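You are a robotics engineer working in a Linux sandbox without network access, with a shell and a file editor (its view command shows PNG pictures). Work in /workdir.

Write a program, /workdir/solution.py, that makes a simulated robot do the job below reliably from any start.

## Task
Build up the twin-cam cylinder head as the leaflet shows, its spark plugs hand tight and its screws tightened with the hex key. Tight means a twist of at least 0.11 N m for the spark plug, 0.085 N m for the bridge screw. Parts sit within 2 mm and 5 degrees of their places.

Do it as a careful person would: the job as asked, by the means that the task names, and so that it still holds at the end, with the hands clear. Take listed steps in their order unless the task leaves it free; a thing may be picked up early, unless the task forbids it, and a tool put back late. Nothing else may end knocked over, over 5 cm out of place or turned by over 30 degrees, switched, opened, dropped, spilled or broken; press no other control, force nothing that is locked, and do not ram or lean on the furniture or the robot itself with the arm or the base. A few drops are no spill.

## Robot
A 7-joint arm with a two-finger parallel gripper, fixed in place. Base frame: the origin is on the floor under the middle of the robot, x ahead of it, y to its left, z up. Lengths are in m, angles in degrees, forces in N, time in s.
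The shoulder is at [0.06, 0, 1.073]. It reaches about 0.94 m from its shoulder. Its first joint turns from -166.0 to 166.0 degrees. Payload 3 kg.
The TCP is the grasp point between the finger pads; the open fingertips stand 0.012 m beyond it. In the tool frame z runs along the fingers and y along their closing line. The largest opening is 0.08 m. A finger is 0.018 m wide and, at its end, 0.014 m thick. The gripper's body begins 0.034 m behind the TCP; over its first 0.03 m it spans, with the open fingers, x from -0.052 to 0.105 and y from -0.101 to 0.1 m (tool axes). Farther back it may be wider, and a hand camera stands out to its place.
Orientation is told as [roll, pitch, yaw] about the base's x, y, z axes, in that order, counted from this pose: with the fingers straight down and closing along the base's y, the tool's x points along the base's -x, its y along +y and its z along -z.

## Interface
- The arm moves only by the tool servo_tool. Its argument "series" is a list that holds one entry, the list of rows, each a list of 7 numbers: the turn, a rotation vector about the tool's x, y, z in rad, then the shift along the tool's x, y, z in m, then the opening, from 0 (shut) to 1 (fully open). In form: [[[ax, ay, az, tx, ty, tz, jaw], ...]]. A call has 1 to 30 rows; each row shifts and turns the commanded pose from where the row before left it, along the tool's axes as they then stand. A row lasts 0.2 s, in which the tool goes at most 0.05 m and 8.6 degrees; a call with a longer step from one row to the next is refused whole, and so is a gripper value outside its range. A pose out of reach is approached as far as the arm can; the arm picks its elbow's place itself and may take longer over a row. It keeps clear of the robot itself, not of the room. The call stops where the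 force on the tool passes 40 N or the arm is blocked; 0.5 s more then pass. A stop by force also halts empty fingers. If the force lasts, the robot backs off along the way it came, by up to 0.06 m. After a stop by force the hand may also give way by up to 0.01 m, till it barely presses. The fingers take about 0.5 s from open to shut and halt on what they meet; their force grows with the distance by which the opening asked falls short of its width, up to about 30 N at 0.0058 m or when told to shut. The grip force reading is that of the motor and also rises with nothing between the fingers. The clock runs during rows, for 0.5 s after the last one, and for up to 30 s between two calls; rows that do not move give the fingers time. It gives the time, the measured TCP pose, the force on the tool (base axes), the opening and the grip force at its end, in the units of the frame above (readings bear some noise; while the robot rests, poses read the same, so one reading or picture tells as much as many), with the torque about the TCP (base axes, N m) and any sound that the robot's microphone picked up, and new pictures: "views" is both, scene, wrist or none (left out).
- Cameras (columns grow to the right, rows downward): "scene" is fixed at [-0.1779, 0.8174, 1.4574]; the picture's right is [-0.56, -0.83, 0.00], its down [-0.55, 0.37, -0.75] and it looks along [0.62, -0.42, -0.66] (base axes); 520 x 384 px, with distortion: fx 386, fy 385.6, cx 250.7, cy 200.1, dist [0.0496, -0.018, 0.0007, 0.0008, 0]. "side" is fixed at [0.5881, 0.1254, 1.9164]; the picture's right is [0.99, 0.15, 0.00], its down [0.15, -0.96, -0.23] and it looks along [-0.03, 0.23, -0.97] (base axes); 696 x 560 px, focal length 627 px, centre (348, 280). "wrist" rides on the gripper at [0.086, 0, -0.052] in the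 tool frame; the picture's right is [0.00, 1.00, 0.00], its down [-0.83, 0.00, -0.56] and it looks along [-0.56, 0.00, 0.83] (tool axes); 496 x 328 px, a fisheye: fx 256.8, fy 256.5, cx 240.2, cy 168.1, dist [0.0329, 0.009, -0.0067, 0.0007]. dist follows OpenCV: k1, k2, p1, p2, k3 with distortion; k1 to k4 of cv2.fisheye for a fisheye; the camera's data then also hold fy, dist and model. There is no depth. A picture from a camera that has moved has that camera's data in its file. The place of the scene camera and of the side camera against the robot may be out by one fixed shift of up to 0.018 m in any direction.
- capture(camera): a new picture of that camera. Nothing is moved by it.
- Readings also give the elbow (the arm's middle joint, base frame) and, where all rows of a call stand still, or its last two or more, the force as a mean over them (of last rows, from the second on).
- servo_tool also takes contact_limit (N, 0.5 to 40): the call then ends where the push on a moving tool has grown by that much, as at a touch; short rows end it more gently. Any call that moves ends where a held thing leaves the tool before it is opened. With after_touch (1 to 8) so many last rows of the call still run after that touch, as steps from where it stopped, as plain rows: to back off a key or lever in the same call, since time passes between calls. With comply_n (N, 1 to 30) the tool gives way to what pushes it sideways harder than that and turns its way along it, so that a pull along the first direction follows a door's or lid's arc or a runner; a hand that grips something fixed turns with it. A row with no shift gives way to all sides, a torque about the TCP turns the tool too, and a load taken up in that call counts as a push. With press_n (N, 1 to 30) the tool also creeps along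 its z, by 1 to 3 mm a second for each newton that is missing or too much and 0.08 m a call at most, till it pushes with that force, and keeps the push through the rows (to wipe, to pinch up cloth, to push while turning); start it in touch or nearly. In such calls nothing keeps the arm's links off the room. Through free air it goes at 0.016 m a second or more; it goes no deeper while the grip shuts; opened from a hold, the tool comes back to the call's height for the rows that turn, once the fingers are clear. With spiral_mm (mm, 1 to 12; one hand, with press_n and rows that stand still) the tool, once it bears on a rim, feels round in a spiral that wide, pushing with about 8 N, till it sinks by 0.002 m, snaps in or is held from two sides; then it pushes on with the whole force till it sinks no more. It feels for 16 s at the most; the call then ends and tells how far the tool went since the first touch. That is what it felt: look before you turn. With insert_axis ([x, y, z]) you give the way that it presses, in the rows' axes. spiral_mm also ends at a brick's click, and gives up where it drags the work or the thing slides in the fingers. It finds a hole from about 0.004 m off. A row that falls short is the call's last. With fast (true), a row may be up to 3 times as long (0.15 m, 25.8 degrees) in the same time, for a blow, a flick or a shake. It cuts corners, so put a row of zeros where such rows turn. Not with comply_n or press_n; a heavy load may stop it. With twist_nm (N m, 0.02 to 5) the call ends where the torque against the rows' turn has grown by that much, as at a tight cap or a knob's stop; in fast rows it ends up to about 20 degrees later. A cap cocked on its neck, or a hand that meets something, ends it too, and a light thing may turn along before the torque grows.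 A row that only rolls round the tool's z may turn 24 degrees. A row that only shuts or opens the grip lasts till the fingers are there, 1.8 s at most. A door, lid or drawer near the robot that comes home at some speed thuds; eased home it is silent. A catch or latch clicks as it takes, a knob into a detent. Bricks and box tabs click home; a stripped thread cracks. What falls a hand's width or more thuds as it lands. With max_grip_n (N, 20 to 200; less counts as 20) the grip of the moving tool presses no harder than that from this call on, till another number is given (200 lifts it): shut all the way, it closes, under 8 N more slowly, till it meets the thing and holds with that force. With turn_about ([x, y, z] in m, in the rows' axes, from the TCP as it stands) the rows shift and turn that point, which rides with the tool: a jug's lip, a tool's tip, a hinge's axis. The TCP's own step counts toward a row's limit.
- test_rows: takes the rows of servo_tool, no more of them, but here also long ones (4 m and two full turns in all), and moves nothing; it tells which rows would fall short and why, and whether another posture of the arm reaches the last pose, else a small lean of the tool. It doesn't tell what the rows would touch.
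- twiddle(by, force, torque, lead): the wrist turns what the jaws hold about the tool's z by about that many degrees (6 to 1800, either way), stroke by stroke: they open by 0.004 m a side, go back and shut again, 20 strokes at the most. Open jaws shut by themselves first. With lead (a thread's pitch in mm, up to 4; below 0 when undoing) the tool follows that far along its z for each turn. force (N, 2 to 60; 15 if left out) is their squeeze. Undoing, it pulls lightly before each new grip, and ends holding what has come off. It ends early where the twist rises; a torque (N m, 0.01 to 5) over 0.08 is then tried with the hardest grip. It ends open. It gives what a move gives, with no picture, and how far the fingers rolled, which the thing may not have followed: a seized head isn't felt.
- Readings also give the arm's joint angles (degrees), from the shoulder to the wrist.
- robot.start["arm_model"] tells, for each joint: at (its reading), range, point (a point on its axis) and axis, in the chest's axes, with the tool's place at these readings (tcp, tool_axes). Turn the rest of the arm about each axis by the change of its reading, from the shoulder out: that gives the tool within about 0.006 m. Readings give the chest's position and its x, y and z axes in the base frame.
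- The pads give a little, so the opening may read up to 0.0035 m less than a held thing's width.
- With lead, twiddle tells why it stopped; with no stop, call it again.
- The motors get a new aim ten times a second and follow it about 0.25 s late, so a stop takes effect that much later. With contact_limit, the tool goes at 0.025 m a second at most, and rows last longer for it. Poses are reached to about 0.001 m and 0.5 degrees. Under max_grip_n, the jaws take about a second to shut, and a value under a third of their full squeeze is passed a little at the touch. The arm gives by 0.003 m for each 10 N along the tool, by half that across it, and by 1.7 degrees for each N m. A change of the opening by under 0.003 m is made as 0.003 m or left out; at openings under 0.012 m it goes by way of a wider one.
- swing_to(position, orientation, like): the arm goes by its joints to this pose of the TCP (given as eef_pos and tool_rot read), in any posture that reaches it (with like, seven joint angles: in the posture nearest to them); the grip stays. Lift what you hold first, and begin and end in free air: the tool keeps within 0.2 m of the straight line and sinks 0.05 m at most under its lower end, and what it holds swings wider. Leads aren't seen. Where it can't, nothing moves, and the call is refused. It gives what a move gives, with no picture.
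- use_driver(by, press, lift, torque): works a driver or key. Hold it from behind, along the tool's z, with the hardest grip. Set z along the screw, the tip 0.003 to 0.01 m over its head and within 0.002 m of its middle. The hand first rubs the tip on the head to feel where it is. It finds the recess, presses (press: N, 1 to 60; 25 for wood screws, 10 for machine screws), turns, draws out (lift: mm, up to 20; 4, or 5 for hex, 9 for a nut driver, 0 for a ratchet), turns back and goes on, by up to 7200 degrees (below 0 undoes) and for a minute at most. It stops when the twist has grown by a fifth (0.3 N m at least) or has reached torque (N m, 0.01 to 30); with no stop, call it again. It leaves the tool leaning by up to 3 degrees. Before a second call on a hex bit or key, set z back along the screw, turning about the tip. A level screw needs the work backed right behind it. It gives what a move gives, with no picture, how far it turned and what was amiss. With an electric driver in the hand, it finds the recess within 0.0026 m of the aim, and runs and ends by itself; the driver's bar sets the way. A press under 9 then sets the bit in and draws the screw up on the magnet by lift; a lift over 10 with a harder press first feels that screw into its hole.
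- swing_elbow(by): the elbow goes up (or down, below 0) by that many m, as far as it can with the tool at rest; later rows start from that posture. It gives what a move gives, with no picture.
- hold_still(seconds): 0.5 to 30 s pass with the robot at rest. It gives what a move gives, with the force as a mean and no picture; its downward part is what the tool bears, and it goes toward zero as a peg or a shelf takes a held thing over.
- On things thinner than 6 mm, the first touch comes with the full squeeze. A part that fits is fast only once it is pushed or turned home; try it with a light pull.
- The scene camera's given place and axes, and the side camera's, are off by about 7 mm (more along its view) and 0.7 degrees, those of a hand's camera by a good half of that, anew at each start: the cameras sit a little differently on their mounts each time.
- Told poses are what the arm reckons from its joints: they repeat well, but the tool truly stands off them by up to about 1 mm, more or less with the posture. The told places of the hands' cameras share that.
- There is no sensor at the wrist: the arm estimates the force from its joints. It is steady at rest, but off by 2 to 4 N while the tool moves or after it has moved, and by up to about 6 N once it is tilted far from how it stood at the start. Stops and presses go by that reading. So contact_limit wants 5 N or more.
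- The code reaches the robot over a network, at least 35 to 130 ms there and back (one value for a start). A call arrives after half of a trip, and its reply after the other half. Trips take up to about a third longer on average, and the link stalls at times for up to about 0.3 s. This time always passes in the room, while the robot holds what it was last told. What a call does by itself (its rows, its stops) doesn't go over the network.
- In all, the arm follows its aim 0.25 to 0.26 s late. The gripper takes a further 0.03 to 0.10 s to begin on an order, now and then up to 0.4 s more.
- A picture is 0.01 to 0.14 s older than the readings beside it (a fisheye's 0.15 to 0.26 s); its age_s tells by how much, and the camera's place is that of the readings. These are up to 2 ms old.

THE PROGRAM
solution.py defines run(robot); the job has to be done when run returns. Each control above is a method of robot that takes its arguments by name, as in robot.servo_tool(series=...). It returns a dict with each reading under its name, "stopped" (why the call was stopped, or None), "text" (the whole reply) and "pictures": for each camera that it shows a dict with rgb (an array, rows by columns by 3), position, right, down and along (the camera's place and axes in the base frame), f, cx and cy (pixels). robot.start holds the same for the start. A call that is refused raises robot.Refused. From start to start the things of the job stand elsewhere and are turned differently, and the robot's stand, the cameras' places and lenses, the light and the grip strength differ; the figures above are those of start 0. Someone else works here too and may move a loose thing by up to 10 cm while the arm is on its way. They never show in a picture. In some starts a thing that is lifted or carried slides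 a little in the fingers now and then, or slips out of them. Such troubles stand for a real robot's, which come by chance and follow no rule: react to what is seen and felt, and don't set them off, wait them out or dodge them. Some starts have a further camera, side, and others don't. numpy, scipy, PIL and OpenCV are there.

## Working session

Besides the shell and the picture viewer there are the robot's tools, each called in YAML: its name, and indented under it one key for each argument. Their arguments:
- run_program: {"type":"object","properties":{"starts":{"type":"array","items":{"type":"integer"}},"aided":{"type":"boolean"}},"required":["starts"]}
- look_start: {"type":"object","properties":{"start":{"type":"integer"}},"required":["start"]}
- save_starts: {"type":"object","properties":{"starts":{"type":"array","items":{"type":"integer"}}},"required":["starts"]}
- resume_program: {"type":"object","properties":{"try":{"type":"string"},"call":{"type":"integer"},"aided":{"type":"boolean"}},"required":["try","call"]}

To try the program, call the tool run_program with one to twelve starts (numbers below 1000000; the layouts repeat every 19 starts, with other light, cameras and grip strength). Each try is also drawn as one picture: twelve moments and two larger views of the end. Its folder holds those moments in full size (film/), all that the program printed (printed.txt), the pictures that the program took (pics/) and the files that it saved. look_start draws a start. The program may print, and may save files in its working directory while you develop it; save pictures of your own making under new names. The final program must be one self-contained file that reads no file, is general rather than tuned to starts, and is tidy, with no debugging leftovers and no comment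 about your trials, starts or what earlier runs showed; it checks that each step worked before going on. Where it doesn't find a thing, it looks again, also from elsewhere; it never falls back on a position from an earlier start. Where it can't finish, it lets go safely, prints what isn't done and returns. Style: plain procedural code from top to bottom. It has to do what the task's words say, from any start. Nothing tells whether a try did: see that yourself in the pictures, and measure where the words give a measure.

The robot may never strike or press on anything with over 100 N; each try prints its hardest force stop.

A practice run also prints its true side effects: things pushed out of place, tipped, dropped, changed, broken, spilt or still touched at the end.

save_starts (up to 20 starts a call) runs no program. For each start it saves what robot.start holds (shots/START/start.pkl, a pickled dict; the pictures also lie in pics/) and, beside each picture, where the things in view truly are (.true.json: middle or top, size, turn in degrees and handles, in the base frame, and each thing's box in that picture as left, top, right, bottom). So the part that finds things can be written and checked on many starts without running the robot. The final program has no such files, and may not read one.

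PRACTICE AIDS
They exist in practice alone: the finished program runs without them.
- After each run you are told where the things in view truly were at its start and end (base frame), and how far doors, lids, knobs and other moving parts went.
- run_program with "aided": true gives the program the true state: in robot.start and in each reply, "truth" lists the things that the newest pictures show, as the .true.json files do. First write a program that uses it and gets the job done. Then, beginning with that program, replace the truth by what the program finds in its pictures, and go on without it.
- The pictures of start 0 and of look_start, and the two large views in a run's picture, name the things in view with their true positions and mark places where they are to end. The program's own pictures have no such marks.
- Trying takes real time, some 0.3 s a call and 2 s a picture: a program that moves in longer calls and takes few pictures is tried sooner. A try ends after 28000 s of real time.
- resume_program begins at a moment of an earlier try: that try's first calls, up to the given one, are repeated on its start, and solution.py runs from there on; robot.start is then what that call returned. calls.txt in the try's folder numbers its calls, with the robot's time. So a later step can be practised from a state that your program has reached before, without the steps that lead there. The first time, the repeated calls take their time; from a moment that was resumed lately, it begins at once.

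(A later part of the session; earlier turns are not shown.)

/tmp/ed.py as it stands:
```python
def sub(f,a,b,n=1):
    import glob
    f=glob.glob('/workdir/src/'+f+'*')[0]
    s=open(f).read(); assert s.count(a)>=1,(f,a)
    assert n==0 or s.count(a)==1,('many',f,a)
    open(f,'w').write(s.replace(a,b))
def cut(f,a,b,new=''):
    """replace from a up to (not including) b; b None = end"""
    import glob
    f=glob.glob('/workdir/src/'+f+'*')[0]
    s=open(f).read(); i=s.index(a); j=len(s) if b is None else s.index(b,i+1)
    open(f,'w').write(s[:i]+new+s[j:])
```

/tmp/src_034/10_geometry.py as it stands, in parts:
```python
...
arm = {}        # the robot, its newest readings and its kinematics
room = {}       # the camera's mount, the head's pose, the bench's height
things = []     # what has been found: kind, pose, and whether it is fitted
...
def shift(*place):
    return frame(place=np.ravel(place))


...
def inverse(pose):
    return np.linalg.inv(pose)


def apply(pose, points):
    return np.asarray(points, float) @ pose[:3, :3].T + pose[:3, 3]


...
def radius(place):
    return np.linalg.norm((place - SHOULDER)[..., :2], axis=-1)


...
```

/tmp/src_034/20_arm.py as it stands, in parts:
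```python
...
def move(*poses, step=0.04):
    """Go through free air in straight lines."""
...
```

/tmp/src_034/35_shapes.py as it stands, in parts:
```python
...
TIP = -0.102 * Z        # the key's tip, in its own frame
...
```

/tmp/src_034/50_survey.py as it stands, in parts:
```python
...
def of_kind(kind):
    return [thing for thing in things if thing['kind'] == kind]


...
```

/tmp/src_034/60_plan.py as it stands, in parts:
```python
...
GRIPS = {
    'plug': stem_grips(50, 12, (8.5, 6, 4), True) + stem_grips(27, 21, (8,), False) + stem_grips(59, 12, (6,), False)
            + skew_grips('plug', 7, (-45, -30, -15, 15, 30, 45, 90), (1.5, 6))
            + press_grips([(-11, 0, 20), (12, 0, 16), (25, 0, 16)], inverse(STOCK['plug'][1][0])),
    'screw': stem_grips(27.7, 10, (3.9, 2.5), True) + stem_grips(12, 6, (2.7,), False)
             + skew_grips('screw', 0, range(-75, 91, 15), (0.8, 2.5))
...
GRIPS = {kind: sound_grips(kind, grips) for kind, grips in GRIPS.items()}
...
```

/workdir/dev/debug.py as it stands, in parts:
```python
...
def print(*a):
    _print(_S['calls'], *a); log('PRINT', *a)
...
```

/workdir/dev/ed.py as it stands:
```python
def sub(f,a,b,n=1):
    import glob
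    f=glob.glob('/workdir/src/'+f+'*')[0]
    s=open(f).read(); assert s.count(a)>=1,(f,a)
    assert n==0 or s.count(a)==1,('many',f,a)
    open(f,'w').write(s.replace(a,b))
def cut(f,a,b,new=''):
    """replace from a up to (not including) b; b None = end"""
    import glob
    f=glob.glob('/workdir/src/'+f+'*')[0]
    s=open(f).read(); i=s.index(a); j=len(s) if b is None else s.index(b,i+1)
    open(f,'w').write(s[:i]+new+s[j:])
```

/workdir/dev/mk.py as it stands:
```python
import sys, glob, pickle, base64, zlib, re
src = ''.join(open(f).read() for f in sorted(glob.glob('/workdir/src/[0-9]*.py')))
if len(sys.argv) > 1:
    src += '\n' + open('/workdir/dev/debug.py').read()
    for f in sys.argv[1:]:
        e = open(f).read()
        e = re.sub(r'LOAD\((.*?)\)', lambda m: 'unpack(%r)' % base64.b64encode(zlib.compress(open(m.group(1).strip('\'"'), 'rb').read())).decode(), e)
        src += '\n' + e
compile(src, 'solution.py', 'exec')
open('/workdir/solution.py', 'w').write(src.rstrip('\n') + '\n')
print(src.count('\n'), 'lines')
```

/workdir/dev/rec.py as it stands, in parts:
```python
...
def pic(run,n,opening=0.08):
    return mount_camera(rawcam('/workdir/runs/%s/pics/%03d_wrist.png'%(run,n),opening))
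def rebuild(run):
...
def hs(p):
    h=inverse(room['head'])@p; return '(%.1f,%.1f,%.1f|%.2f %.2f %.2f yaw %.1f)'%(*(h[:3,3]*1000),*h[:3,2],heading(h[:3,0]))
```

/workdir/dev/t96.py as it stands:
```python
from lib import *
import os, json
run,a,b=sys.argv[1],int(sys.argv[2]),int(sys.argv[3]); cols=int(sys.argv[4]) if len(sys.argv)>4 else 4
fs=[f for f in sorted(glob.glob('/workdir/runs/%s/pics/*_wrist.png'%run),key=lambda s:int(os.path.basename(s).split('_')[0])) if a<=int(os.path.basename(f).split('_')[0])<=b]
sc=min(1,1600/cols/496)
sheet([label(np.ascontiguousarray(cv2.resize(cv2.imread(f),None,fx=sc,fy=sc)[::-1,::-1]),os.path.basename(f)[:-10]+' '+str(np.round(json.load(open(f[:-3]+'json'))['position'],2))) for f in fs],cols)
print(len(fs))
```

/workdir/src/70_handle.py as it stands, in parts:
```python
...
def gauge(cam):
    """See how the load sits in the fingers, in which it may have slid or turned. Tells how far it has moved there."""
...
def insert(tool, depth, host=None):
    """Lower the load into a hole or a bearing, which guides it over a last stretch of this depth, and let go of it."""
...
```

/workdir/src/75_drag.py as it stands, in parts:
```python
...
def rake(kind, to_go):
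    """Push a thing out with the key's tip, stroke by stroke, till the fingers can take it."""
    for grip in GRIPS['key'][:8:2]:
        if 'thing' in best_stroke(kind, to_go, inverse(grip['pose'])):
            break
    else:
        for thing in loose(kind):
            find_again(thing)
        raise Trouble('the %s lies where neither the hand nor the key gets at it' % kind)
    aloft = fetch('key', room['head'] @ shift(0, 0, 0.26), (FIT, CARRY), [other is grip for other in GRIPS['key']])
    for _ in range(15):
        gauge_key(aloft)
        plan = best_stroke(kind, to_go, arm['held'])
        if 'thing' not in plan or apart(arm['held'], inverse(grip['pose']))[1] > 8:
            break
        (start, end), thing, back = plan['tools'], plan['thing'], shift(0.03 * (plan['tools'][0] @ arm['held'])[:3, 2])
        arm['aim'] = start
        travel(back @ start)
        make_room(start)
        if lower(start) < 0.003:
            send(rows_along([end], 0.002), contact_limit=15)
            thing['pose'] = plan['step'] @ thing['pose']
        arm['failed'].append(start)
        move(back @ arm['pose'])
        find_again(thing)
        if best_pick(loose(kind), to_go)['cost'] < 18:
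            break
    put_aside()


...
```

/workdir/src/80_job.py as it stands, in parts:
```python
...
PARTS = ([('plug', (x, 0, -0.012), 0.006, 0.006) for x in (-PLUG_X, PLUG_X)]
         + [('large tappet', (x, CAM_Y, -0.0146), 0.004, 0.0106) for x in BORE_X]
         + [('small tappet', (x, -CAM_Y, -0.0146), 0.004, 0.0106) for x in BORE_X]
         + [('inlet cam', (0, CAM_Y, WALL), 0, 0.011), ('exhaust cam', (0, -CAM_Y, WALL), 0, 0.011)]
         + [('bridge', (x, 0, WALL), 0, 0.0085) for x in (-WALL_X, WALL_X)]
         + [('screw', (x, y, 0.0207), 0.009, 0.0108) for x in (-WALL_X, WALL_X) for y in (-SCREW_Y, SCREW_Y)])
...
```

```bash
cd /workdir; python3 dev/mk.py; W=200 dev/lg 036_start209 0 9999 'refit\|forget\|look_round\|recover\|search\|find_again' | head -90; grep "contact_limit': 15" runs/036_start209/all.txt | cut -c1-260
```

```text
2373 lines
 543 0 rake screw ..
 543 0 plan_stroke -> {gain=0.04819 thing=screw<99.3 114.7 -79.4|0.99 0.07 0.10> tools=[<113.8 91.1 18.9|-0.17 0.30 -0.94> <155.4 67.1 18.9|-0.17 0.30 -0.94>] step=<-120.3 -779.7 -821.6|0 0 1>} 
 546 1564 gauge -> 0.0001623 cam546 held-nominal [ 0.7 0.1 -1.1]
 546 1564 plan_stroke -> {gain=0.04824 thing=screw<99.3 114.7 -79.4|0.99 0.07 0.10> tools=[<113.8 92.1 18.1|-0.17 0.28 -0.94> <155.4 68.1 18.1|-0.17 0.28 -0.94>] step=<-120.3 -779.7 -821.6|0 0 1>} 
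 548 1580 lower -> 0.0004672 <113.6 92.3 18.5|-0.17 0.28 -0.95> off [-0. 0.2 0.5]
 556 1603 FOUND screw<100.4 110.0 -79.4|0.97 0.22 0.10> 
 556 1603 best_pick -> {cost=inf} 
 558 1608 gauge -> 9.722e-05 cam558 held-nominal [ 0.6 0.2 -0.9]
 558 1608 plan_stroke -> {gain=0.1197 thing=screw<100.4 110.0 -79.4|0.97 0.22 0.10> tools=[<91.0 95.6 22.4|0.03 0.16 -0.99> <137.3 83.2 22.4|0.03 0.16 -0.99>] step=<-117.0 -770.8 -821.6|0 0 1>} 
 561 1622 lower -> 0.03273 <89.3 90.0 55.1|0.03 0.16 -0.99> off [-5.2 -2.8 32.7]
 569 1643 FOUND screw<100.3 110.2 -79.4|0.97 0.22 0.10> 
 569 1643 best_pick -> {cost=inf} 
 571 1648 gauge -> 0.003583 cam571 held-nominal [ 1. 0.2 -1.3]
 571 1648 plan_stroke -> {gain=0.1139 thing=screw<100.3 110.2 -79.4|0.97 0.22 0.10> tools=[<130.6 59.2 -1.9|-0.39 0.49 -0.78> <172.2 35.2 -1.9|-0.39 0.49 -0.78>] step=<-119.9 -777.4 -821.6|0 0 1>} 
 574 1670 lower -> 0.0002541 <129.9 59.0 -1.7|-0.39 0.49 -0.78> off [-0.7 0.4 0.3]
 582 1691 FOUND screw<118.1 100.2 -79.4|0.68 -0.72 0.10> 
 582 1691 best_pick -> {cost=inf} 
 584 1696 gauge -> 0.0001407 cam584 held-nominal [ 0.9 0.2 -1.3]
 584 1696 plan_stroke -> {gain=0.1356 thing=screw<118.1 100.2 -79.4|0.68 -0.72 0.10> tools=[<142.4 48.5 17.6|-0.06 0.30 -0.95> <166.4 72.5 17.6|-0.06 0.30 -0.95>] step=<-129.1 -739.1 -821.6|0 0 1>} 
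 586 1706 lower -> 8.221e-05 <141.4 48.7 17.7|-0.06 0.30 -0.95> off [-0.5 0.9 0.1]
 595 1734 FOUND screw<127.4 111.6 -79.4|0.98 -0.16 0.10> 
 595 1734 best_pick -> {cost=inf} 
 597 1738 gauge -> 5.376e-05 cam597 held-nominal [ 0.9 0.2 -1.2]
 597 1738 plan_stroke -> {gain=0.1039 thing=screw<127.4 111.6 -79.4|0.98 -0.16 0.10> tools=[<148.5 89.8 18.0|-0.16 0.40 -0.90> <170.5 51.7 18.0|-0.16 0.40 -0.90>] step=<-133.2 -790.3 -821.6|0 0 1>} 
 599 1751 lower -> 0.000417 <148.1 89.6 18.4|-0.15 0.40 -0.90> off [-0.4 0.2 0.4]
 607 1776 FOUND screw<134.4 73.4 -79.4|0.99 0.13 0.10> 
 607 1776 best_pick -> {cost=inf} 
 609 1781 gauge -> 2.563e-05 cam609 held-nominal [ 0.9 0.2 -1.3]
 609 1781 plan_stroke -> {gain=0.1128 thing=screw<134.4 73.4 -79.4|0.99 0.13 0.10> tools=[<155.2 69.0 22.2|-0.13 0.25 -0.96> <165.1 32.3 22.2|-0.13 0.25 -0.96>] step=<-140.2 -793.5 -821.6|0 0 1>} 
 611 1796 lower -> -8.73e-05 <155.4 68.6 22.1|-0.13 0.25 -0.96> off [-0.2 -0.4 -0.1]
 619 1818 FOUND screw<148.5 32.7 -79.5|0.81 0.57 0.10> 
 619 1818 best_pick -> {cost=18.42 thing=screw<148.5 32.7 -79.5|0.81 0.57 0.10> number=58 tool=<162.7 40.4 -66.3|-0.52 0.44 -0.73> way=} 
 622 1829 gauge -> 5.707e-05 cam622 held-nominal [ 0.9 0.2 -1.3]
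 622 1829 plan_stroke -> {gain=0.09791 thing=screw<148.5 32.7 -79.5|0.81 0.57 0.10> tools=[<141.5 42.6 21.8|0.06 0.03 -1> <151.4 5.9 21.8|0.06 0.03 -1>] step=<-140.3 -793.6 -821.6|0 0 1>} 
 625 1847 lower -> 0.0004879 <140.9 42.0 22.3|0.07 0.03 -1> off [-0.9 0. 0.5]
 633 1868 FOUND screw<157.9 -1.0 -79.4|0.99 0.10 0.10> 
 633 1868 best_pick -> {cost=6.783 thing=screw<157.9 -1.0 -79.4|0.99 0.10 0.10> number=39 tool=<169.6 0.2 -66.4|-0.24 -0.02 -0.97> way=} 
 633 1868 put_aside
 633 1868 stow <180.2 -144.8 32.2|0 0 -1>
 633 1868 insert <180.2 -144.8 32.2|0 0 -1> 0.011 block<275.2 -144.8 -81.8|0 0 1>
 636 1879 gauge -> 0.0002083 cam636 held-nominal [ 0.8 0. -1.4]
 641 1887 lower -> 0.0006538 <180.0 -144.7 31.7|-0.10 -0.03 -0.99> off [ 0.3 -0.2 0.7]
 649 1906 PRINT Not done: screw, 1 not fitted and 3 not known to be tight
 649 1906 PRINT Not done: the key is not known to be back in its stand
 649 1906 PRINT end t=1906 cpu=91
549 servo_tool 1582.8 <122.0 88.0 18.7|-0.17 0.27 -0.95> rot [ 10.1 -15.8  42.9] F [3.4 1.1 0.1] T [-0.04, 0.11, 0.1] open 16.9 g 44.1 J [ 35  71 -19  44  38  58 -32] {'contact_limit': 15} 25 stopped in row 9: force changed by as much as was asked; the command
575 servo_tool 1675.3 <172.5 35.1 -2.5|-0.40 0.49 -0.77> rot [ -37.3   14.2 -168. ] F [ 0.8 -0.8 -0.4] T [0.46, -0.16, 0.16] open 16.4 g 44.0 J [   7   62   19   69   32   40 -205] {'contact_limit': 15} 25 
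587 servo_tool 1710.6 <165.9 71.8 17.7|-0.06 0.30 -0.95> rot [ 17.2   4.5 -47.1] F [-1.  -0.1 -3. ] T [-0.02, -0.29, -0.08] open 16.9 g 44.0 J [ 40  70 -31  51  47  54  54] {'contact_limit': 15} 18 
600 servo_tool 1756.6 <171.1 52.7 18.3|-0.15 0.40 -0.91> rot [ 10.9 -22.8  39.8] F [ 1.   0.7 -2.8] T [0.02, -0.04, 0.12] open 16.9 g 44.1 J [ 32  60 -15  65  44  43 -44] {'contact_limit': 15} 23 
612 servo_tool 1800.5 <165.3 32.1 22.3|-0.12 0.25 -0.96> rot [ -0.2 -16.1  71.7] F [ 2.1  0.8 -1.2] T [0.06, -0.09, 0.02] open 16.9 g 43.9 J [ 35  59 -19  66  36  50 -67] {'contact_limit': 15} 19 
626 servo_tool 1851.1 <152.8 6.7 22.3|0.06 0.03 -1.00> rot [ -0.4   3.8 160. ] F [-0.6  2.2  1.5] T [-0.18, -0.17, -0.07] open 16.9 g 43.9 J [  35   55  -14   69   11   54 -139] {'contact_limit': 15} 19 
```

```bash
cd /workdir/dev; export OMP_NUM_THREADS=1 OPENBLAS_NUM_THREADS=1; cat lib.py | head -60; sed -n '16,19p' ../runs/036_start209/all.txt | cut -c1-220; cat ../src/35_shapes.py | sed -n 1,110p
```

```text
import glob, pickle, sys
import numpy as np
np.set_printoptions(suppress=True, linewidth=170)
for _f in sorted(glob.glob('/workdir/src/[0-9]*.py')):
    exec(compile(open(_f).read(), _f, 'exec'))

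def load_old(f):
    c = pickle.load(open(f, 'rb')); cam = camera(c)
    cam.update(told=cam['pose'], opening=0.08, reading=frame(c['R'], c['tcp']))
    return cam

def draw(cam, items, scale=3, crop=None):
    im = cv2.resize(np.clip(cam['rgb'], 0, 255).astype(np.uint8)[:, :, ::-1], None, fx=scale, fy=scale, interpolation=cv2.INTER_CUBIC)
    allp = []
    for pts, col in items:
        px = project(cam, pts); allp.append(px)
        for p in px:
            cv2.circle(im, tuple(np.round((p + 0.5) * scale - 0.5).astype(int)), 0 if scale < 3 else 1, col, -1)
    if crop:
        m = np.vstack(allp); c = ((m.min(0) + m.max(0)) / 2 * scale).astype(int)
        im = np.pad(im, ((crop[1], crop[1]), (crop[0], crop[0]), (0, 0)))
        c = np.clip(c, 0, [496 * scale, 328 * scale]).astype(int)
        im = im[c[1] + crop[1] // 2:c[1] + crop[1] // 2 + crop[1], c[0] + crop[0] // 2:c[0] + crop[0] // 2 + crop[0]]
    return np.ascontiguousarray(im[::-1, ::-1])

def sheet(ims, cols, out='/tmp/a.png'):
    H = max(i.shape[0] for i in ims); W = max(i.shape[1] for i in ims)
    o = np.zeros((H * ((len(ims) + cols - 1) // cols), W * cols, 3), np.uint8)
    for k, i in enumerate(ims):
        o[(k // cols) * H:(k // cols) * H + i.shape[0], (k % cols) * W:(k % cols) * W + i.shape[1]] = i
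    cv2.imwrite(out, o)

def label(im, s):
    cv2.putText(im, s, (3, 13), cv2.FONT_HERSHEY_SIMPLEX, 0.45, (0, 255, 255), 1); return im

def load(f):
    c = pickle.load(open(f, 'rb')); c['rgb'] = c['rgb'].astype(np.float32)
    return mount_camera(c)

def overlay(cam, shape, pose, scale=3, crop=None, col=(0, 255, 0)):
    m = outline_of(shape, apply(inverse(pose), cam['pose'][:3, 3]))
    return draw(cam, [(apply(pose, m[:, :3]), col)], scale, crop)

def fit_dims(cams, build, dims, pose, axes_free=(1,1,1,1,1,1), n=4, reach=(4,3,2,2)):
    """optimise pose + dims; build(dims)->shape"""
    dims = np.array(dims, float)
    for rc in reach:
        shape = build(dims); seen = []
        for cam in cams:
            eye = apply(inverse(pose), cam['pose'][:3, 3])
            m = outline_of(shape, eye)
            px, ac, _, f = find_edges(cam, m, pose, rc)
            E = np.vstack([p['edges'] for p in shape])
            # derivative of mark position wrt dims through nearest point on the perturbed outline
            D = []
            for k in range(len(dims)):
                d2 = dims.copy(); d2[k] += 0.3
                m2 = outline_of(build(d2), eye)
                dist = np.linalg.norm(m[:, None, :3] - m2[None, :, :3], axis=2) + 0.01 * (1 - np.abs(m[:, 3:6] @ m2[:, 3:6].T))
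                j = dist.argmin(1); v = m2[j, :3] - m[:, :3]; v -= m[:, 3:6] * (v * m[:, 3:6]).sum(1, keepdims=True)
559 servo_tool 1619.6 <89.5 90.1 55.1|0.03 0.16 -0.99> rot [ 5.3 -7.5 -1. ] F [-1.9 -0.7  4.4] T [-0.15, -0.21, 0.0] open 16.9 g 43.8 J [ 43  70 -28  42  30  64  23] {} 12 
560 servo_tool 1620.7 <89.9 90.0 55.1|0.03 0.16 -0.99> rot [ 5.2 -7.5 -1. ] F [-0.8 -1.1  0.1] T [-0.11, -0.3, 0.12] open 16.9 g 44.1 J [ 43  70 -28  42  30  63  23] {'contact_limit': 6} 13 stopped in row 2: force change
561 servo_tool 1621.8 <89.3 90.0 55.1|0.03 0.16 -0.99> rot [ 5.2 -7.5 -1. ] F [ 0.5  0.  -2.4] T [-0.12, -0.19, 0.04] open 16.9 g 44.3 J [ 43  70 -28  43  30  63  23] {'contact_limit': 6} 13 stopped in row 3: force chang
562 servo_tool 1622.7 <87.5 84.3 85.0|0.04 0.16 -0.99> rot [ 5.  -7.9 -0.9] F [ 2.5  0.  -0.9] T [-0.25, 0.21, 0.11] open 16.9 g 44.3 J [ 45  64 -29  49  29  63  22] {} 1 


# ---------------------------------------------------------------- the shapes of things
# A shape is a list of convex solids, given in mm in the thing's own frame.

WOOD, BLACK, STEEL, WHITE, BLUE, RED, BROWN, GREEN, FLOOR, MIRROR, SHADE = range(11)
COLOURS = np.array([[62, 46, 25], [8, 8, 8], [45, 45, 45], [90, 88, 82], [12, 28, 62], [62, 12, 12],
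                    [42, 26, 15], [12, 32, 16], [35, 25, 22], [30, 24, 15], [12, 8, 5]])


def solid(corners, colour):
    """A convex solid: its corners, its planes, and points along its edges with the two normals that meet there."""
    corners = np.array(corners, float) / 1000
    hull = ConvexHull(corners)
    edges = []
    for face, neighbours in enumerate(hull.neighbors):
        for k, other in enumerate(neighbours):
            first, second = hull.equations[[face, other], :3]
            if other > face and first @ second < 0.9999:
                a, b = corners[np.delete(hull.simplices[face], k)]
                n = int(np.clip(np.linalg.norm(b - a) / 0.002, 1, 30))
                edges += [[*(a + (i + 0.5) / n * (b - a)), *unit(b - a), *first, *second] for i in range(n)]
    return dict(corners=corners, planes=np.unique(hull.equations.round(6), axis=0), edges=np.array(edges),
                colour=colour)


def box(low, high, colour):
    return solid([(x, y, z) for x in (low[0], high[0]) for y in (low[1], high[1]) for z in (low[2], high[2])], colour)


def circle(r, sides=20):
    a = np.linspace(0, 2 * np.pi, sides, endpoint=False)
    return r * np.stack([np.cos(a), np.sin(a)], 1)


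def post(low, high, r, colour, at=(0, 0), top_r=None):
    """A cylinder or cone along z."""
    return solid([(*(p + at), z) for z, size in ((low, r), (high, top_r or r)) for p in circle(size)], colour)


def bar(low, high, section, colour):
    """A prism along x."""
    return solid([(x, *p) for x in (low, high) for p in section], colour)


def lobe(middle, toward):
    nose = 15 * np.array([np.sin(np.radians(toward)), np.cos(np.radians(toward))])
    return bar(middle - 6.2, middle + 6.2, [*circle(12), *(circle(5, 12) + nose)], STEEL)


def camshaft(colour, hub, hub_r, timing):
    return ([bar(-78, -8.3, circle(8.8), BLACK), bar(-8.3, 8.3, circle(9), colour), bar(8.3, 78, circle(8.8), BLACK),
             bar(78, 99.3, circle(11), STEEL), bar(-101, -78, circle(11), STEEL), bar(-106.5, -100, circle(14), STEEL),
             bar(-112, -106.5, circle(25.5), BLACK), bar(-112 - hub, -112, circle(hub_r), colour)]
            + [lobe(x, timing * np.sign(x)) for x in (-59.5, -24.5, 24.5, 59.5)])


def tappet(r):
    return [post(0, 24, r, MIRROR), post(11, 13.3, r + 0.03, BLACK)]


def bridge():
    """A bar on three feet, with the half-round bearings between them."""
    feet = [[(-72, 0), (-54.3, 0), (-52, 7), (-72, 7)], [(-72, 7), (-52, 7), (-47, 11), (-72, 11)],
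            [(-31.7, 0), (0, 0), (0, 7), (-34, 7)], [(-34, 7), (0, 7), (0, 11), (-39, 11)]]
    return ([box((-9, -72, 11), (9, 72, 18), MIRROR)]
            + [bar(-9, 9, np.array(foot) * [side, 1], MIRROR) for foot in feet for side in (-1, 1)]
            + [post(-0.1, 18.1, r, BLACK, (0, y)) for y, r in ((-64, 2.9), (-19, 3.5), (19, 3.5), (64, 2.9))])


def cylinder_head():
    """The casting on its green plate, with bolts, dowels, bearing walls, port flanges and studs."""
    parts = [box((-121, -96, -82), (121, 96, -73), GREEN), box((-94, -67, -73), (94, 67, -16), STEEL),
             box((-97.5, -72, -16), (97.5, 72, 0), STEEL)]
    for a, b in product((-1, 1), (-1, 1)):
        parts += [post(-73, -66, 6.5, STEEL, (109 * a, 84 * b)), post(22, 31, 3.5, STEEL, (88 * a, 19 * b)),
                  box((79 * a, 0, 0), (97.5 * a, 72 * b, 22.5), STEEL),
                  box((8 * a, 66 * b, -59), (76 * a, 77 * b, -21), STEEL),
                  box((11 * a, 77 * b, -43), (17 * a, 88 * b, -37), STEEL),
                  box((67 * a, 77 * b, -43), (73 * a, 88 * b, -37), STEEL)]
    return parts


OCTAGON = np.array([(y * a, z * b) for y, z in ((8.2, 6), (4.6, 9.7)) for a in (-1, 1) for b in (-1, 1)])
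SHAPES = {
    'plug': [post(0, 12.8, 6.6, BLACK), post(12.8, 21.7, 8.9, STEEL), post(21.7, 32.6, 10.3, STEEL),
             post(32.6, 67.7, 6, WHITE), post(67.7, 75.8, 2.5, STEEL)],
    'large tappet': tappet(15),
    'small tappet': tappet(13) + [post(23, 24.1, 9.75, BLACK)],
    'inlet cam': camshaft(BLUE, 14, 20, -44),
    'exhaust cam': camshaft(RED, 1.5, 15, 44),
    'bridge': bridge(),
    'screw': [post(0, 24.8, 2.75, BLACK), post(24.8, 30.6, 4.8, BLACK)],
    'key': [solid([(x * a, *(p * size)) for x, size in ((33.2, 1), (36.7, 0.6))
                   for a in (-1, 1) for p in OCTAGON], RED),
            post(-24.5, -9, 4.5, RED, top_r=8), post(-102, -24.5, 2.6, BLACK), box((-5, -4, 9), (5, 4, 9.8), BLACK)],
    'stand': [box((-35, -35, 0), (35, 35, 40), BROWN)],
    'block': [box((-115, -30, 0), (115, 30, 20), BROWN)]
             + [post(19, 20.1, r, BLACK, (x, 0))
                for x, r in ((-95, 3.2), (-65, 3.2), (-35, 3.2), (-5, 3.2), (40, 7), (90, 7))],
    'rack': [box((-100, -70, 0), (100, 70, 8), BROWN)]
            + [bar(x - 6.5, x + 6.5, [(y, 0), (y, 20.5), (y + 15 * a, 35.5), (y + 18 * a, 34), (y + 18 * a, 0)], BROWN)
               for x in (-88, 88) for y in (-40, 40) for a in (-1, 1)],
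    'leaflet': [bar(-210, 210, [(2, 0), (0, 3), (166, 249), (168, 246)], WHITE)],
    'head': cylinder_head(),
}
TIP = -0.102 * Z        # the key's tip, in its own frame


def corners_of(kind):
```

```bash
cd /workdir; cat > /tmp/e.py <<'EOF'
import sys; sys.path.insert(0,'/workdir/dev')
from ed import *
sub('75', """            thing['pose'] = plan['step'] @ thing['pose']
        arm['failed'].append(start)
        move(back""", """            thing['pose'] = plan['step'] @ thing['pose']
        else:
            arm['blocked'].append(start)
        arm['failed'].append(start)
        move(back""")
EOF
python3 /tmp/e.py; cd dev; export OMP_NUM_THREADS=1 OPENBLAS_NUM_THREADS=1; python3 t96.py 034_start208 741 812 4; sed -n '714,760p' ../runs/034_start208/calls.txt | tr '\n' ';'; cat ../runs/034_start208/pics/786_wrist.json | head -40
```

```text
16
714 2412.3 s use_driver;715 2464.2 s use_driver;716 2509.2 s use_driver;717 2512.8 s servo_tool;718 2520.8 s servo_tool;719 2521.8 s servo_tool;720 2523.7 s servo_tool;721 2524.7 s servo_tool;722 2526.1 s servo_tool;723 2527.3 s servo_tool;724 2528.7 s servo_tool;725 2531.0 s servo_tool;726 2532.2 s servo_tool;727 2533.4 s servo_tool;728 2536.2 s servo_tool;729 2538.0 s servo_tool;730 2544.1 s servo_tool;731 2545.1 s servo_tool;732 2549.0 s servo_tool;733 2549.9 s servo_tool;734 2553.8 s servo_tool;735 2554.8 s servo_tool;736 2556.4 s servo_tool;737 2557.3 s servo_tool;738 2558.6 s servo_tool;739 2559.3 s servo_tool;740 2562.7 s servo_tool;741 2564.1 s servo_tool;742 2565.5 s servo_tool;743 2569.3 s servo_tool;744 2570.4 s servo_tool;745 2572.0 s servo_tool;746 2573.0 s servo_tool;747 2578.8 s servo_tool;748 2579.8 s servo_tool;749 2586.2 s servo_tool;750 2587.1 s servo_tool;751 2591.0 s servo_tool;752 2592.0 s servo_tool;753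 2596.0 s servo_tool;754 2596.9 s servo_tool;755 2598.8 s servo_tool;756 2599.7 s servo_tool;757 2605.6 s servo_tool;758 2606.6 s servo_tool;759 2612.7 s servo_tool;760 2613.6 s servo_tool;{"position": [0.62, -0.3066, 1.0218], "right": [-0.4872, -0.8733, 0.0061], "down": [-0.8462, 0.4738, 0.244], "along": [-0.2161, 0.1137, -0.9698], "f": 256.8, "cx": 240.2, "cy": 168.1, "fy": 256.5, "dist": [0.0329, 0.009, -0.0067, 0.0007], "model": "fisheye", "age_s": 0.23}
```

View /tmp/a.png

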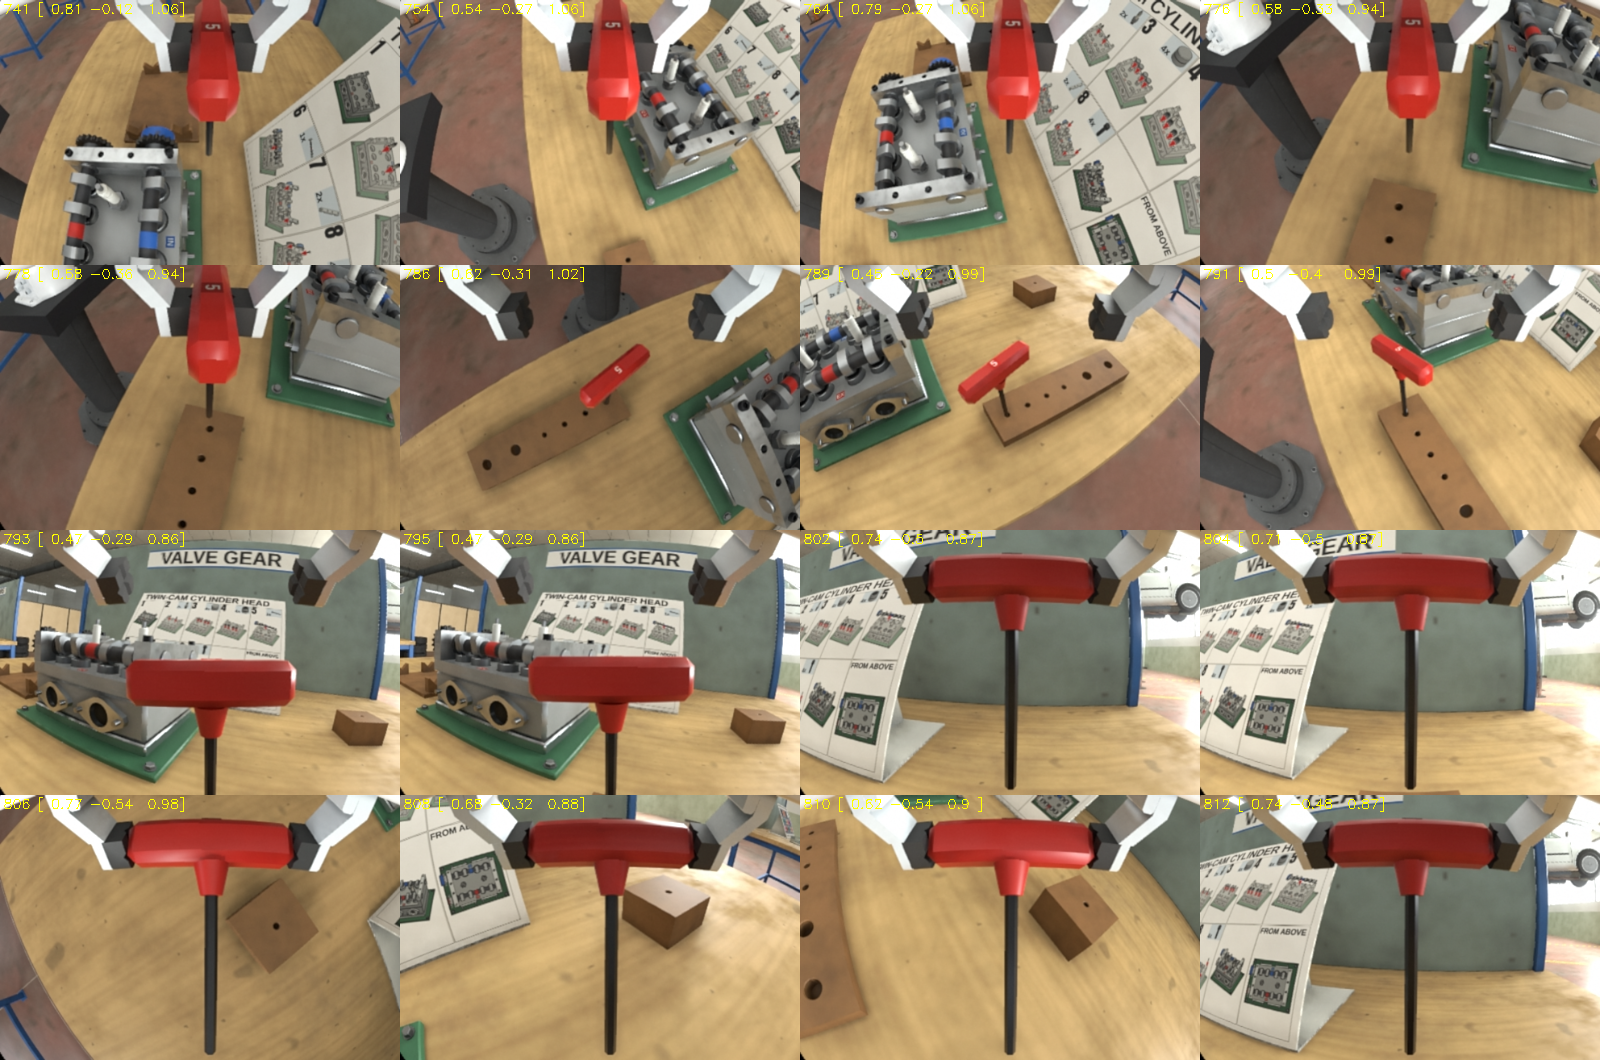

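```bash
cd /workdir/dev; export OMP_NUM_THREADS=1 OPENBLAS_NUM_THREADS=1; cat > t100.py <<'EOF'
from rec import *
run='034_start208'; rebuild(run)
keep=[t for t in things if t['kind'] in('head','stand','block','leaflet','rack','key')]
things[:]=keep
for kind,spot,_,_ in PARTS: things.append(dict(kind=kind,pose=room['head']@shift(spot),fitted=True,tight=True))
key=of_kind('key')[0]
cam=pic(run,764,0.017)
arm.update(load=key,grip=GRIPS['key'][0],number=0,held=inverse(GRIPS['key'][0]['pose']),width=0.017,jaw=0.0,opening=0.017)
print(gauge(cam),(apply(arm['held'],TIP)*1000).round(1))
print([(t['kind'],hs(t['pose']),radius(t['pose'][:3,3]).round(3)) for t in keep])
memo = {id(t): {k: v for k, v in t.items() if k != 'mapped'} for t in things}
a={k:v for k,v in arm.items() if k!='robot'}; a['load']=memo[id(key)]
pickle.dump((a,dict(room),list(memo.values()),717),open('/tmp/cp208.pkl','wb'))
EOF
python3 t100.py; cat > r.py <<'EOF'
CP = LOAD('/tmp/cp208.pkl')
def build():
    arm['chest'] = np.array(arm['robot'].start['chest position'])
EOF
cd ..; grep -n "def start_up" -A22 src/*.py | cut -d- -f3- ; python3 dev/mk.py dev/r.py
```

```text
match 0.7302054 True
18 missing ['plug']
0.002142857016122206 [ -1.2   0.1 101.9]
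[('head', '(0.0,0.0,0.0|0.00 0.00 1.00 yaw 0.0)', np.float64(0.659)), ('leaflet', '(38.4,173.8,-82.0|0.00 0.00 1.00 yaw 1.3)', np.float64(0.836)), ('key', '(385.5,103.3,31.6|0.03 -0.11 0.99 yaw 5.7)', np.float64(0.896)), ('block', '(276.6,-144.3,-81.9|0.00 -0.00 1.00 yaw 0.2)', np.float64(0.63)), ('rack', '(-275.8,19.1,-81.8|0.00 -0.00 1.00 yaw 0.0)', np.float64(0.693)), ('stand', '(385.3,103.1,-81.8|0.00 -0.00 1.00 yaw -174.2)', np.float64(0.896))]
src/45_find_head.py:9:def start_up(robot):
    start = robot.start
    arm.update(robot=robot, model=start['arm_model'], chest=np.array(start['chest position']),
               jaw=1.0, load=None, failed=[], blocked=[], aim=np.eye(4))
    take_readings(start)
    room.clear()
    things.clear()
    room['bench'] = 0.74
    room['told mount'] = room['mount'] = inverse(arm['pose']) @ camera(start['pictures']['wrist'])['pose']


def glances():
    """Pictures that may show the head: first those of the fixed cameras, then the hand's from all round the robot."""
    for name in ('scene', 'side'):
        if name in arm['robot'].start['pictures']:
            yield camera(arm['robot'].start['pictures'][name])
    for yaw in (0, 45, 90, 135, -45, -90, -135):
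        travel(viewpoint(apply(turn(Z, yaw), (0.65, 0, room['bench'])), 0.45, 0, -10), 0.3)
        yield look()


def measure_head(cam):
    """Take pictures from all round the head, and fix its pose and the camera's mount by them."""
2485 lines
```

resume_program:
  try: "034_start208"
  call: 717

```text
start 208: the program ran to its end; ended at 2670 s after 53 calls; force stops 1, the hardest at 40 N; side effects: none; picture: runs/037_start208/film.png
truly, at the start (base frame, m): large tappet middle [0.921, 0.118, 0.752], turned 145.0 degrees; large tappet middle [0.576, -0.002, 0.752], turned 156.0 degrees; large tappet middle [0.584, 0.168, 0.752], turned 69.0 degrees; large tappet middle [0.842, -0.01, 0.752], turned -91.0 degrees; small tappet middle [0.492, 0.157, 0.752], turned 54.0 degrees; small tappet middle [0.589, 0.114, 0.752], turned 85.0 degrees; small tappet middle [0.492, -0.016, 0.752], turned -83.0 degrees; small tappet middle [0.499, 0.271, 0.752], turned -91.0 degrees; inlet camshaft middle [0.69, 0.188, 0.776], turned -90.0 degrees; exhaust camshaft middle [0.58, 0.339, 0.758], turned -80.0 degrees; bearing bridge middle [0.744, -0.281, 0.749], turned 88.0 degrees; bearing bridge middle [0.56, -0.162, 0.749], turned 156.0 degrees; spark plug middle [0.481, -0.331, 0.75], turned -25.0 degrees; spark plug middle [0.545, -0.557, 0.75], turned -141.0 degrees; bridge screw middle [0.725, -0.382, 0.744], turned -34.0 degrees; bridge screw middle [0.497, -0.448, 0.744], turned -167.0 degrees
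truly, at the end (base frame, m): large tappet middle [0.753, -0.125, 0.819], turned -70.0 degrees; large tappet middle [0.753, -0.075, 0.819], turned -55.0 degrees; large tappet middle [0.753, -0.041, 0.819], turned 39.0 degrees; large tappet middle [0.753, -0.159, 0.819], turned 178.0 degrees; small tappet middle [0.667, -0.041, 0.819], turned 65.0 degrees; small tappet middle [0.667, -0.16, 0.819], turned -134.0 degrees; small tappet middle [0.667, -0.076, 0.819], turned 67.0 degrees; small tappet middle [0.667, -0.125, 0.819], turned -32.0 degrees; inlet camshaft middle [0.753, -0.087, 0.844], turned -90.0 degrees; exhaust camshaft middle [0.667, -0.092, 0.844], turned -90.0 degrees; bearing bridge middle [0.71, -0.012, 0.853], turned 89.0 degrees; bearing bridge middle [0.71, -0.188, 0.853], turned 89.0 degrees; spark plug middle [0.71, -0.058, 0.848], turned 122.0 degrees; spark plug middle [0.71, -0.142, 0.848], turned 170.0 degrees; bridge screw middle [0.646, -0.012, 0.853], turned -177.0 degrees; bridge screw middle [0.774, -0.012, 0.853], turned -155.0 degrees
770 end t=2670 cpu=28
```

```bash
cd /workdir; python3 dev/mk.py; W=220 dev/lg 037_start208 0 9999 'forget\|look_round\|recover' | head -70
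```

```text
2375 lines
 717 0 return_key
 717 0 put_aside ..
 717 0 stow <181.6 -144.5 32.1|0 0 -1>
 717 0 insert <181.6 -144.5 32.1|0 0 -1> 0.011 block<276.6 -144.3 -81.9|0 0 1>
 719 2521 gauge -> 0.0006091 cam719 held-nominal [ 1. 0.2 -3.9]
 721 2524 refit -> 0.8562 block<275.9 -145.3 -81.9|0 0 1> [cam721] 
 723 2527 lower -> 0.001025 <180.1 -144.9 29.3|0.03 -0.01 -1> off [0.2 0.1 1. ]
 731 2548 refit -> 0.7812 key<181.4 -140.8 28.0|0.01 0.03 1> [cam727 cam729 cam731] 
 731 2548 refit -> 0.7653 key<181.4 -140.8 27.9|0.01 0.03 1> [cam727 cam729 cam731] 
 731 2548 refit -> 0.7717 key<181.4 -140.8 27.9|0.01 0.03 1> [cam727 cam729 cam731] 
 731 2548 best_pick -> {cost=6.88 thing=key<181.4 -140.8 27.9|0.01 0.03 1> number=24 tool=<182.6 -138.7 29.7|-0.40 -0.71 -0.58> way=} 
 731 2548 approach key<181.4 -140.8 27.9|0.01 0.03 1> <182.6 -138.7 29.7|-0.40 -0.71 -0.58> 0.08 
 733 2553 refit -> 0.7011 key<180.9 -140.2 28.2|0.01 0.03 1> [cam733] 
 736 2559 lower -> 0.0005561 <181.4 -138.0 30.4|-0.39 -0.72 -0.57> off [-0. 0.7 0.6]
 737 2561 grasp -> None grip(use 1 w 74) n24 open 74.0
 738 2562 stow <385.6 100.6 32.0|-0.08 0.79 -0.60>
 738 2562 insert <385.6 100.6 32.0|-0.08 0.79 -0.60> 0.03 stand<385.3 103.1 -81.8|0 0 1>
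 740 2569 gauge -> 0.001431 cam740 held-nominal [-2.7 0.1 4.5]
 742 2572 refit -> 1 stand<385.2 100.9 -81.8|0 0 1> [cam742] 
 744 2576 lower -> 0.001797 <385.8 94.0 34.0|-0.07 0.82 -0.57> off [0.7 0.2 1.8]
 752 2597 refit -> 0.8072 key<385.9 100.0 30.7|-0.01 -0.03 1> [cam748 cam750 cam752] 
 752 2597 refit -> 0.8072 key<385.9 100.0 30.7|-0.01 -0.03 1> [cam748 cam750 cam752] 
 758 2615 refit -> 0.7656 inlet cam<0.5 42.9 22.7|0 -0.01 1> [cam754 cam756 cam758] 
 758 2615 refit -> 0.7705 inlet cam<0.5 42.9 22.7|0 0.01 1> [cam754 cam756 cam758] 
 758 2615 refit -> 0.7275 inlet cam<0.5 42.9 22.8|0 -0.01 1> [cam754 cam756 cam758] 
 758 2615 refit -> 0.771 inlet cam<0.5 42.9 22.7|0 0.01 1> [cam754 cam756 cam758] 
 758 2615 refit -> 0.6856 inlet cam<0.5 42.9 22.8|0 0.01 1> [cam754 cam756 cam758] 
 758 2615 refit -> 0.772 inlet cam<0.5 42.9 22.7|0 0.01 1> [cam754 cam756 cam758] 
 758 2615 second_look -> True 
 760 2632 gauge_roll -> -0.384 
 767 2654 refit -> 0.7102 exhaust cam<0.2 -42.6 22.9|0 -0.01 1> [cam762 cam764 cam767] 
 767 2654 refit -> 0.7098 exhaust cam<0.1 -42.6 22.9|0 -0.03 1> [cam762 cam764 cam767] 
 767 2654 refit -> 0.6741 exhaust cam<0.1 -42.7 22.9|0 -0.05 1> [cam762 cam764 cam767] 
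 767 2654 refit -> 0.7114 exhaust cam<0.2 -42.7 23.0|0 0.29 0.96> [cam762 cam764 cam767] 
 767 2654 refit -> 0.6438 exhaust cam<0.1 -42.7 22.9|0 -0.06 1> [cam762 cam764 cam767] 
 767 2654 refit -> 0.7123 exhaust cam<0.1 -42.6 22.9|0 -0.04 1> [cam762 cam764 cam767] 
 767 2654 second_look -> True 
 769 2666 gauge_roll -> 2.665 
 769 2666 wind_up
 770 2670 PRINT end t=2670 cpu=28
```

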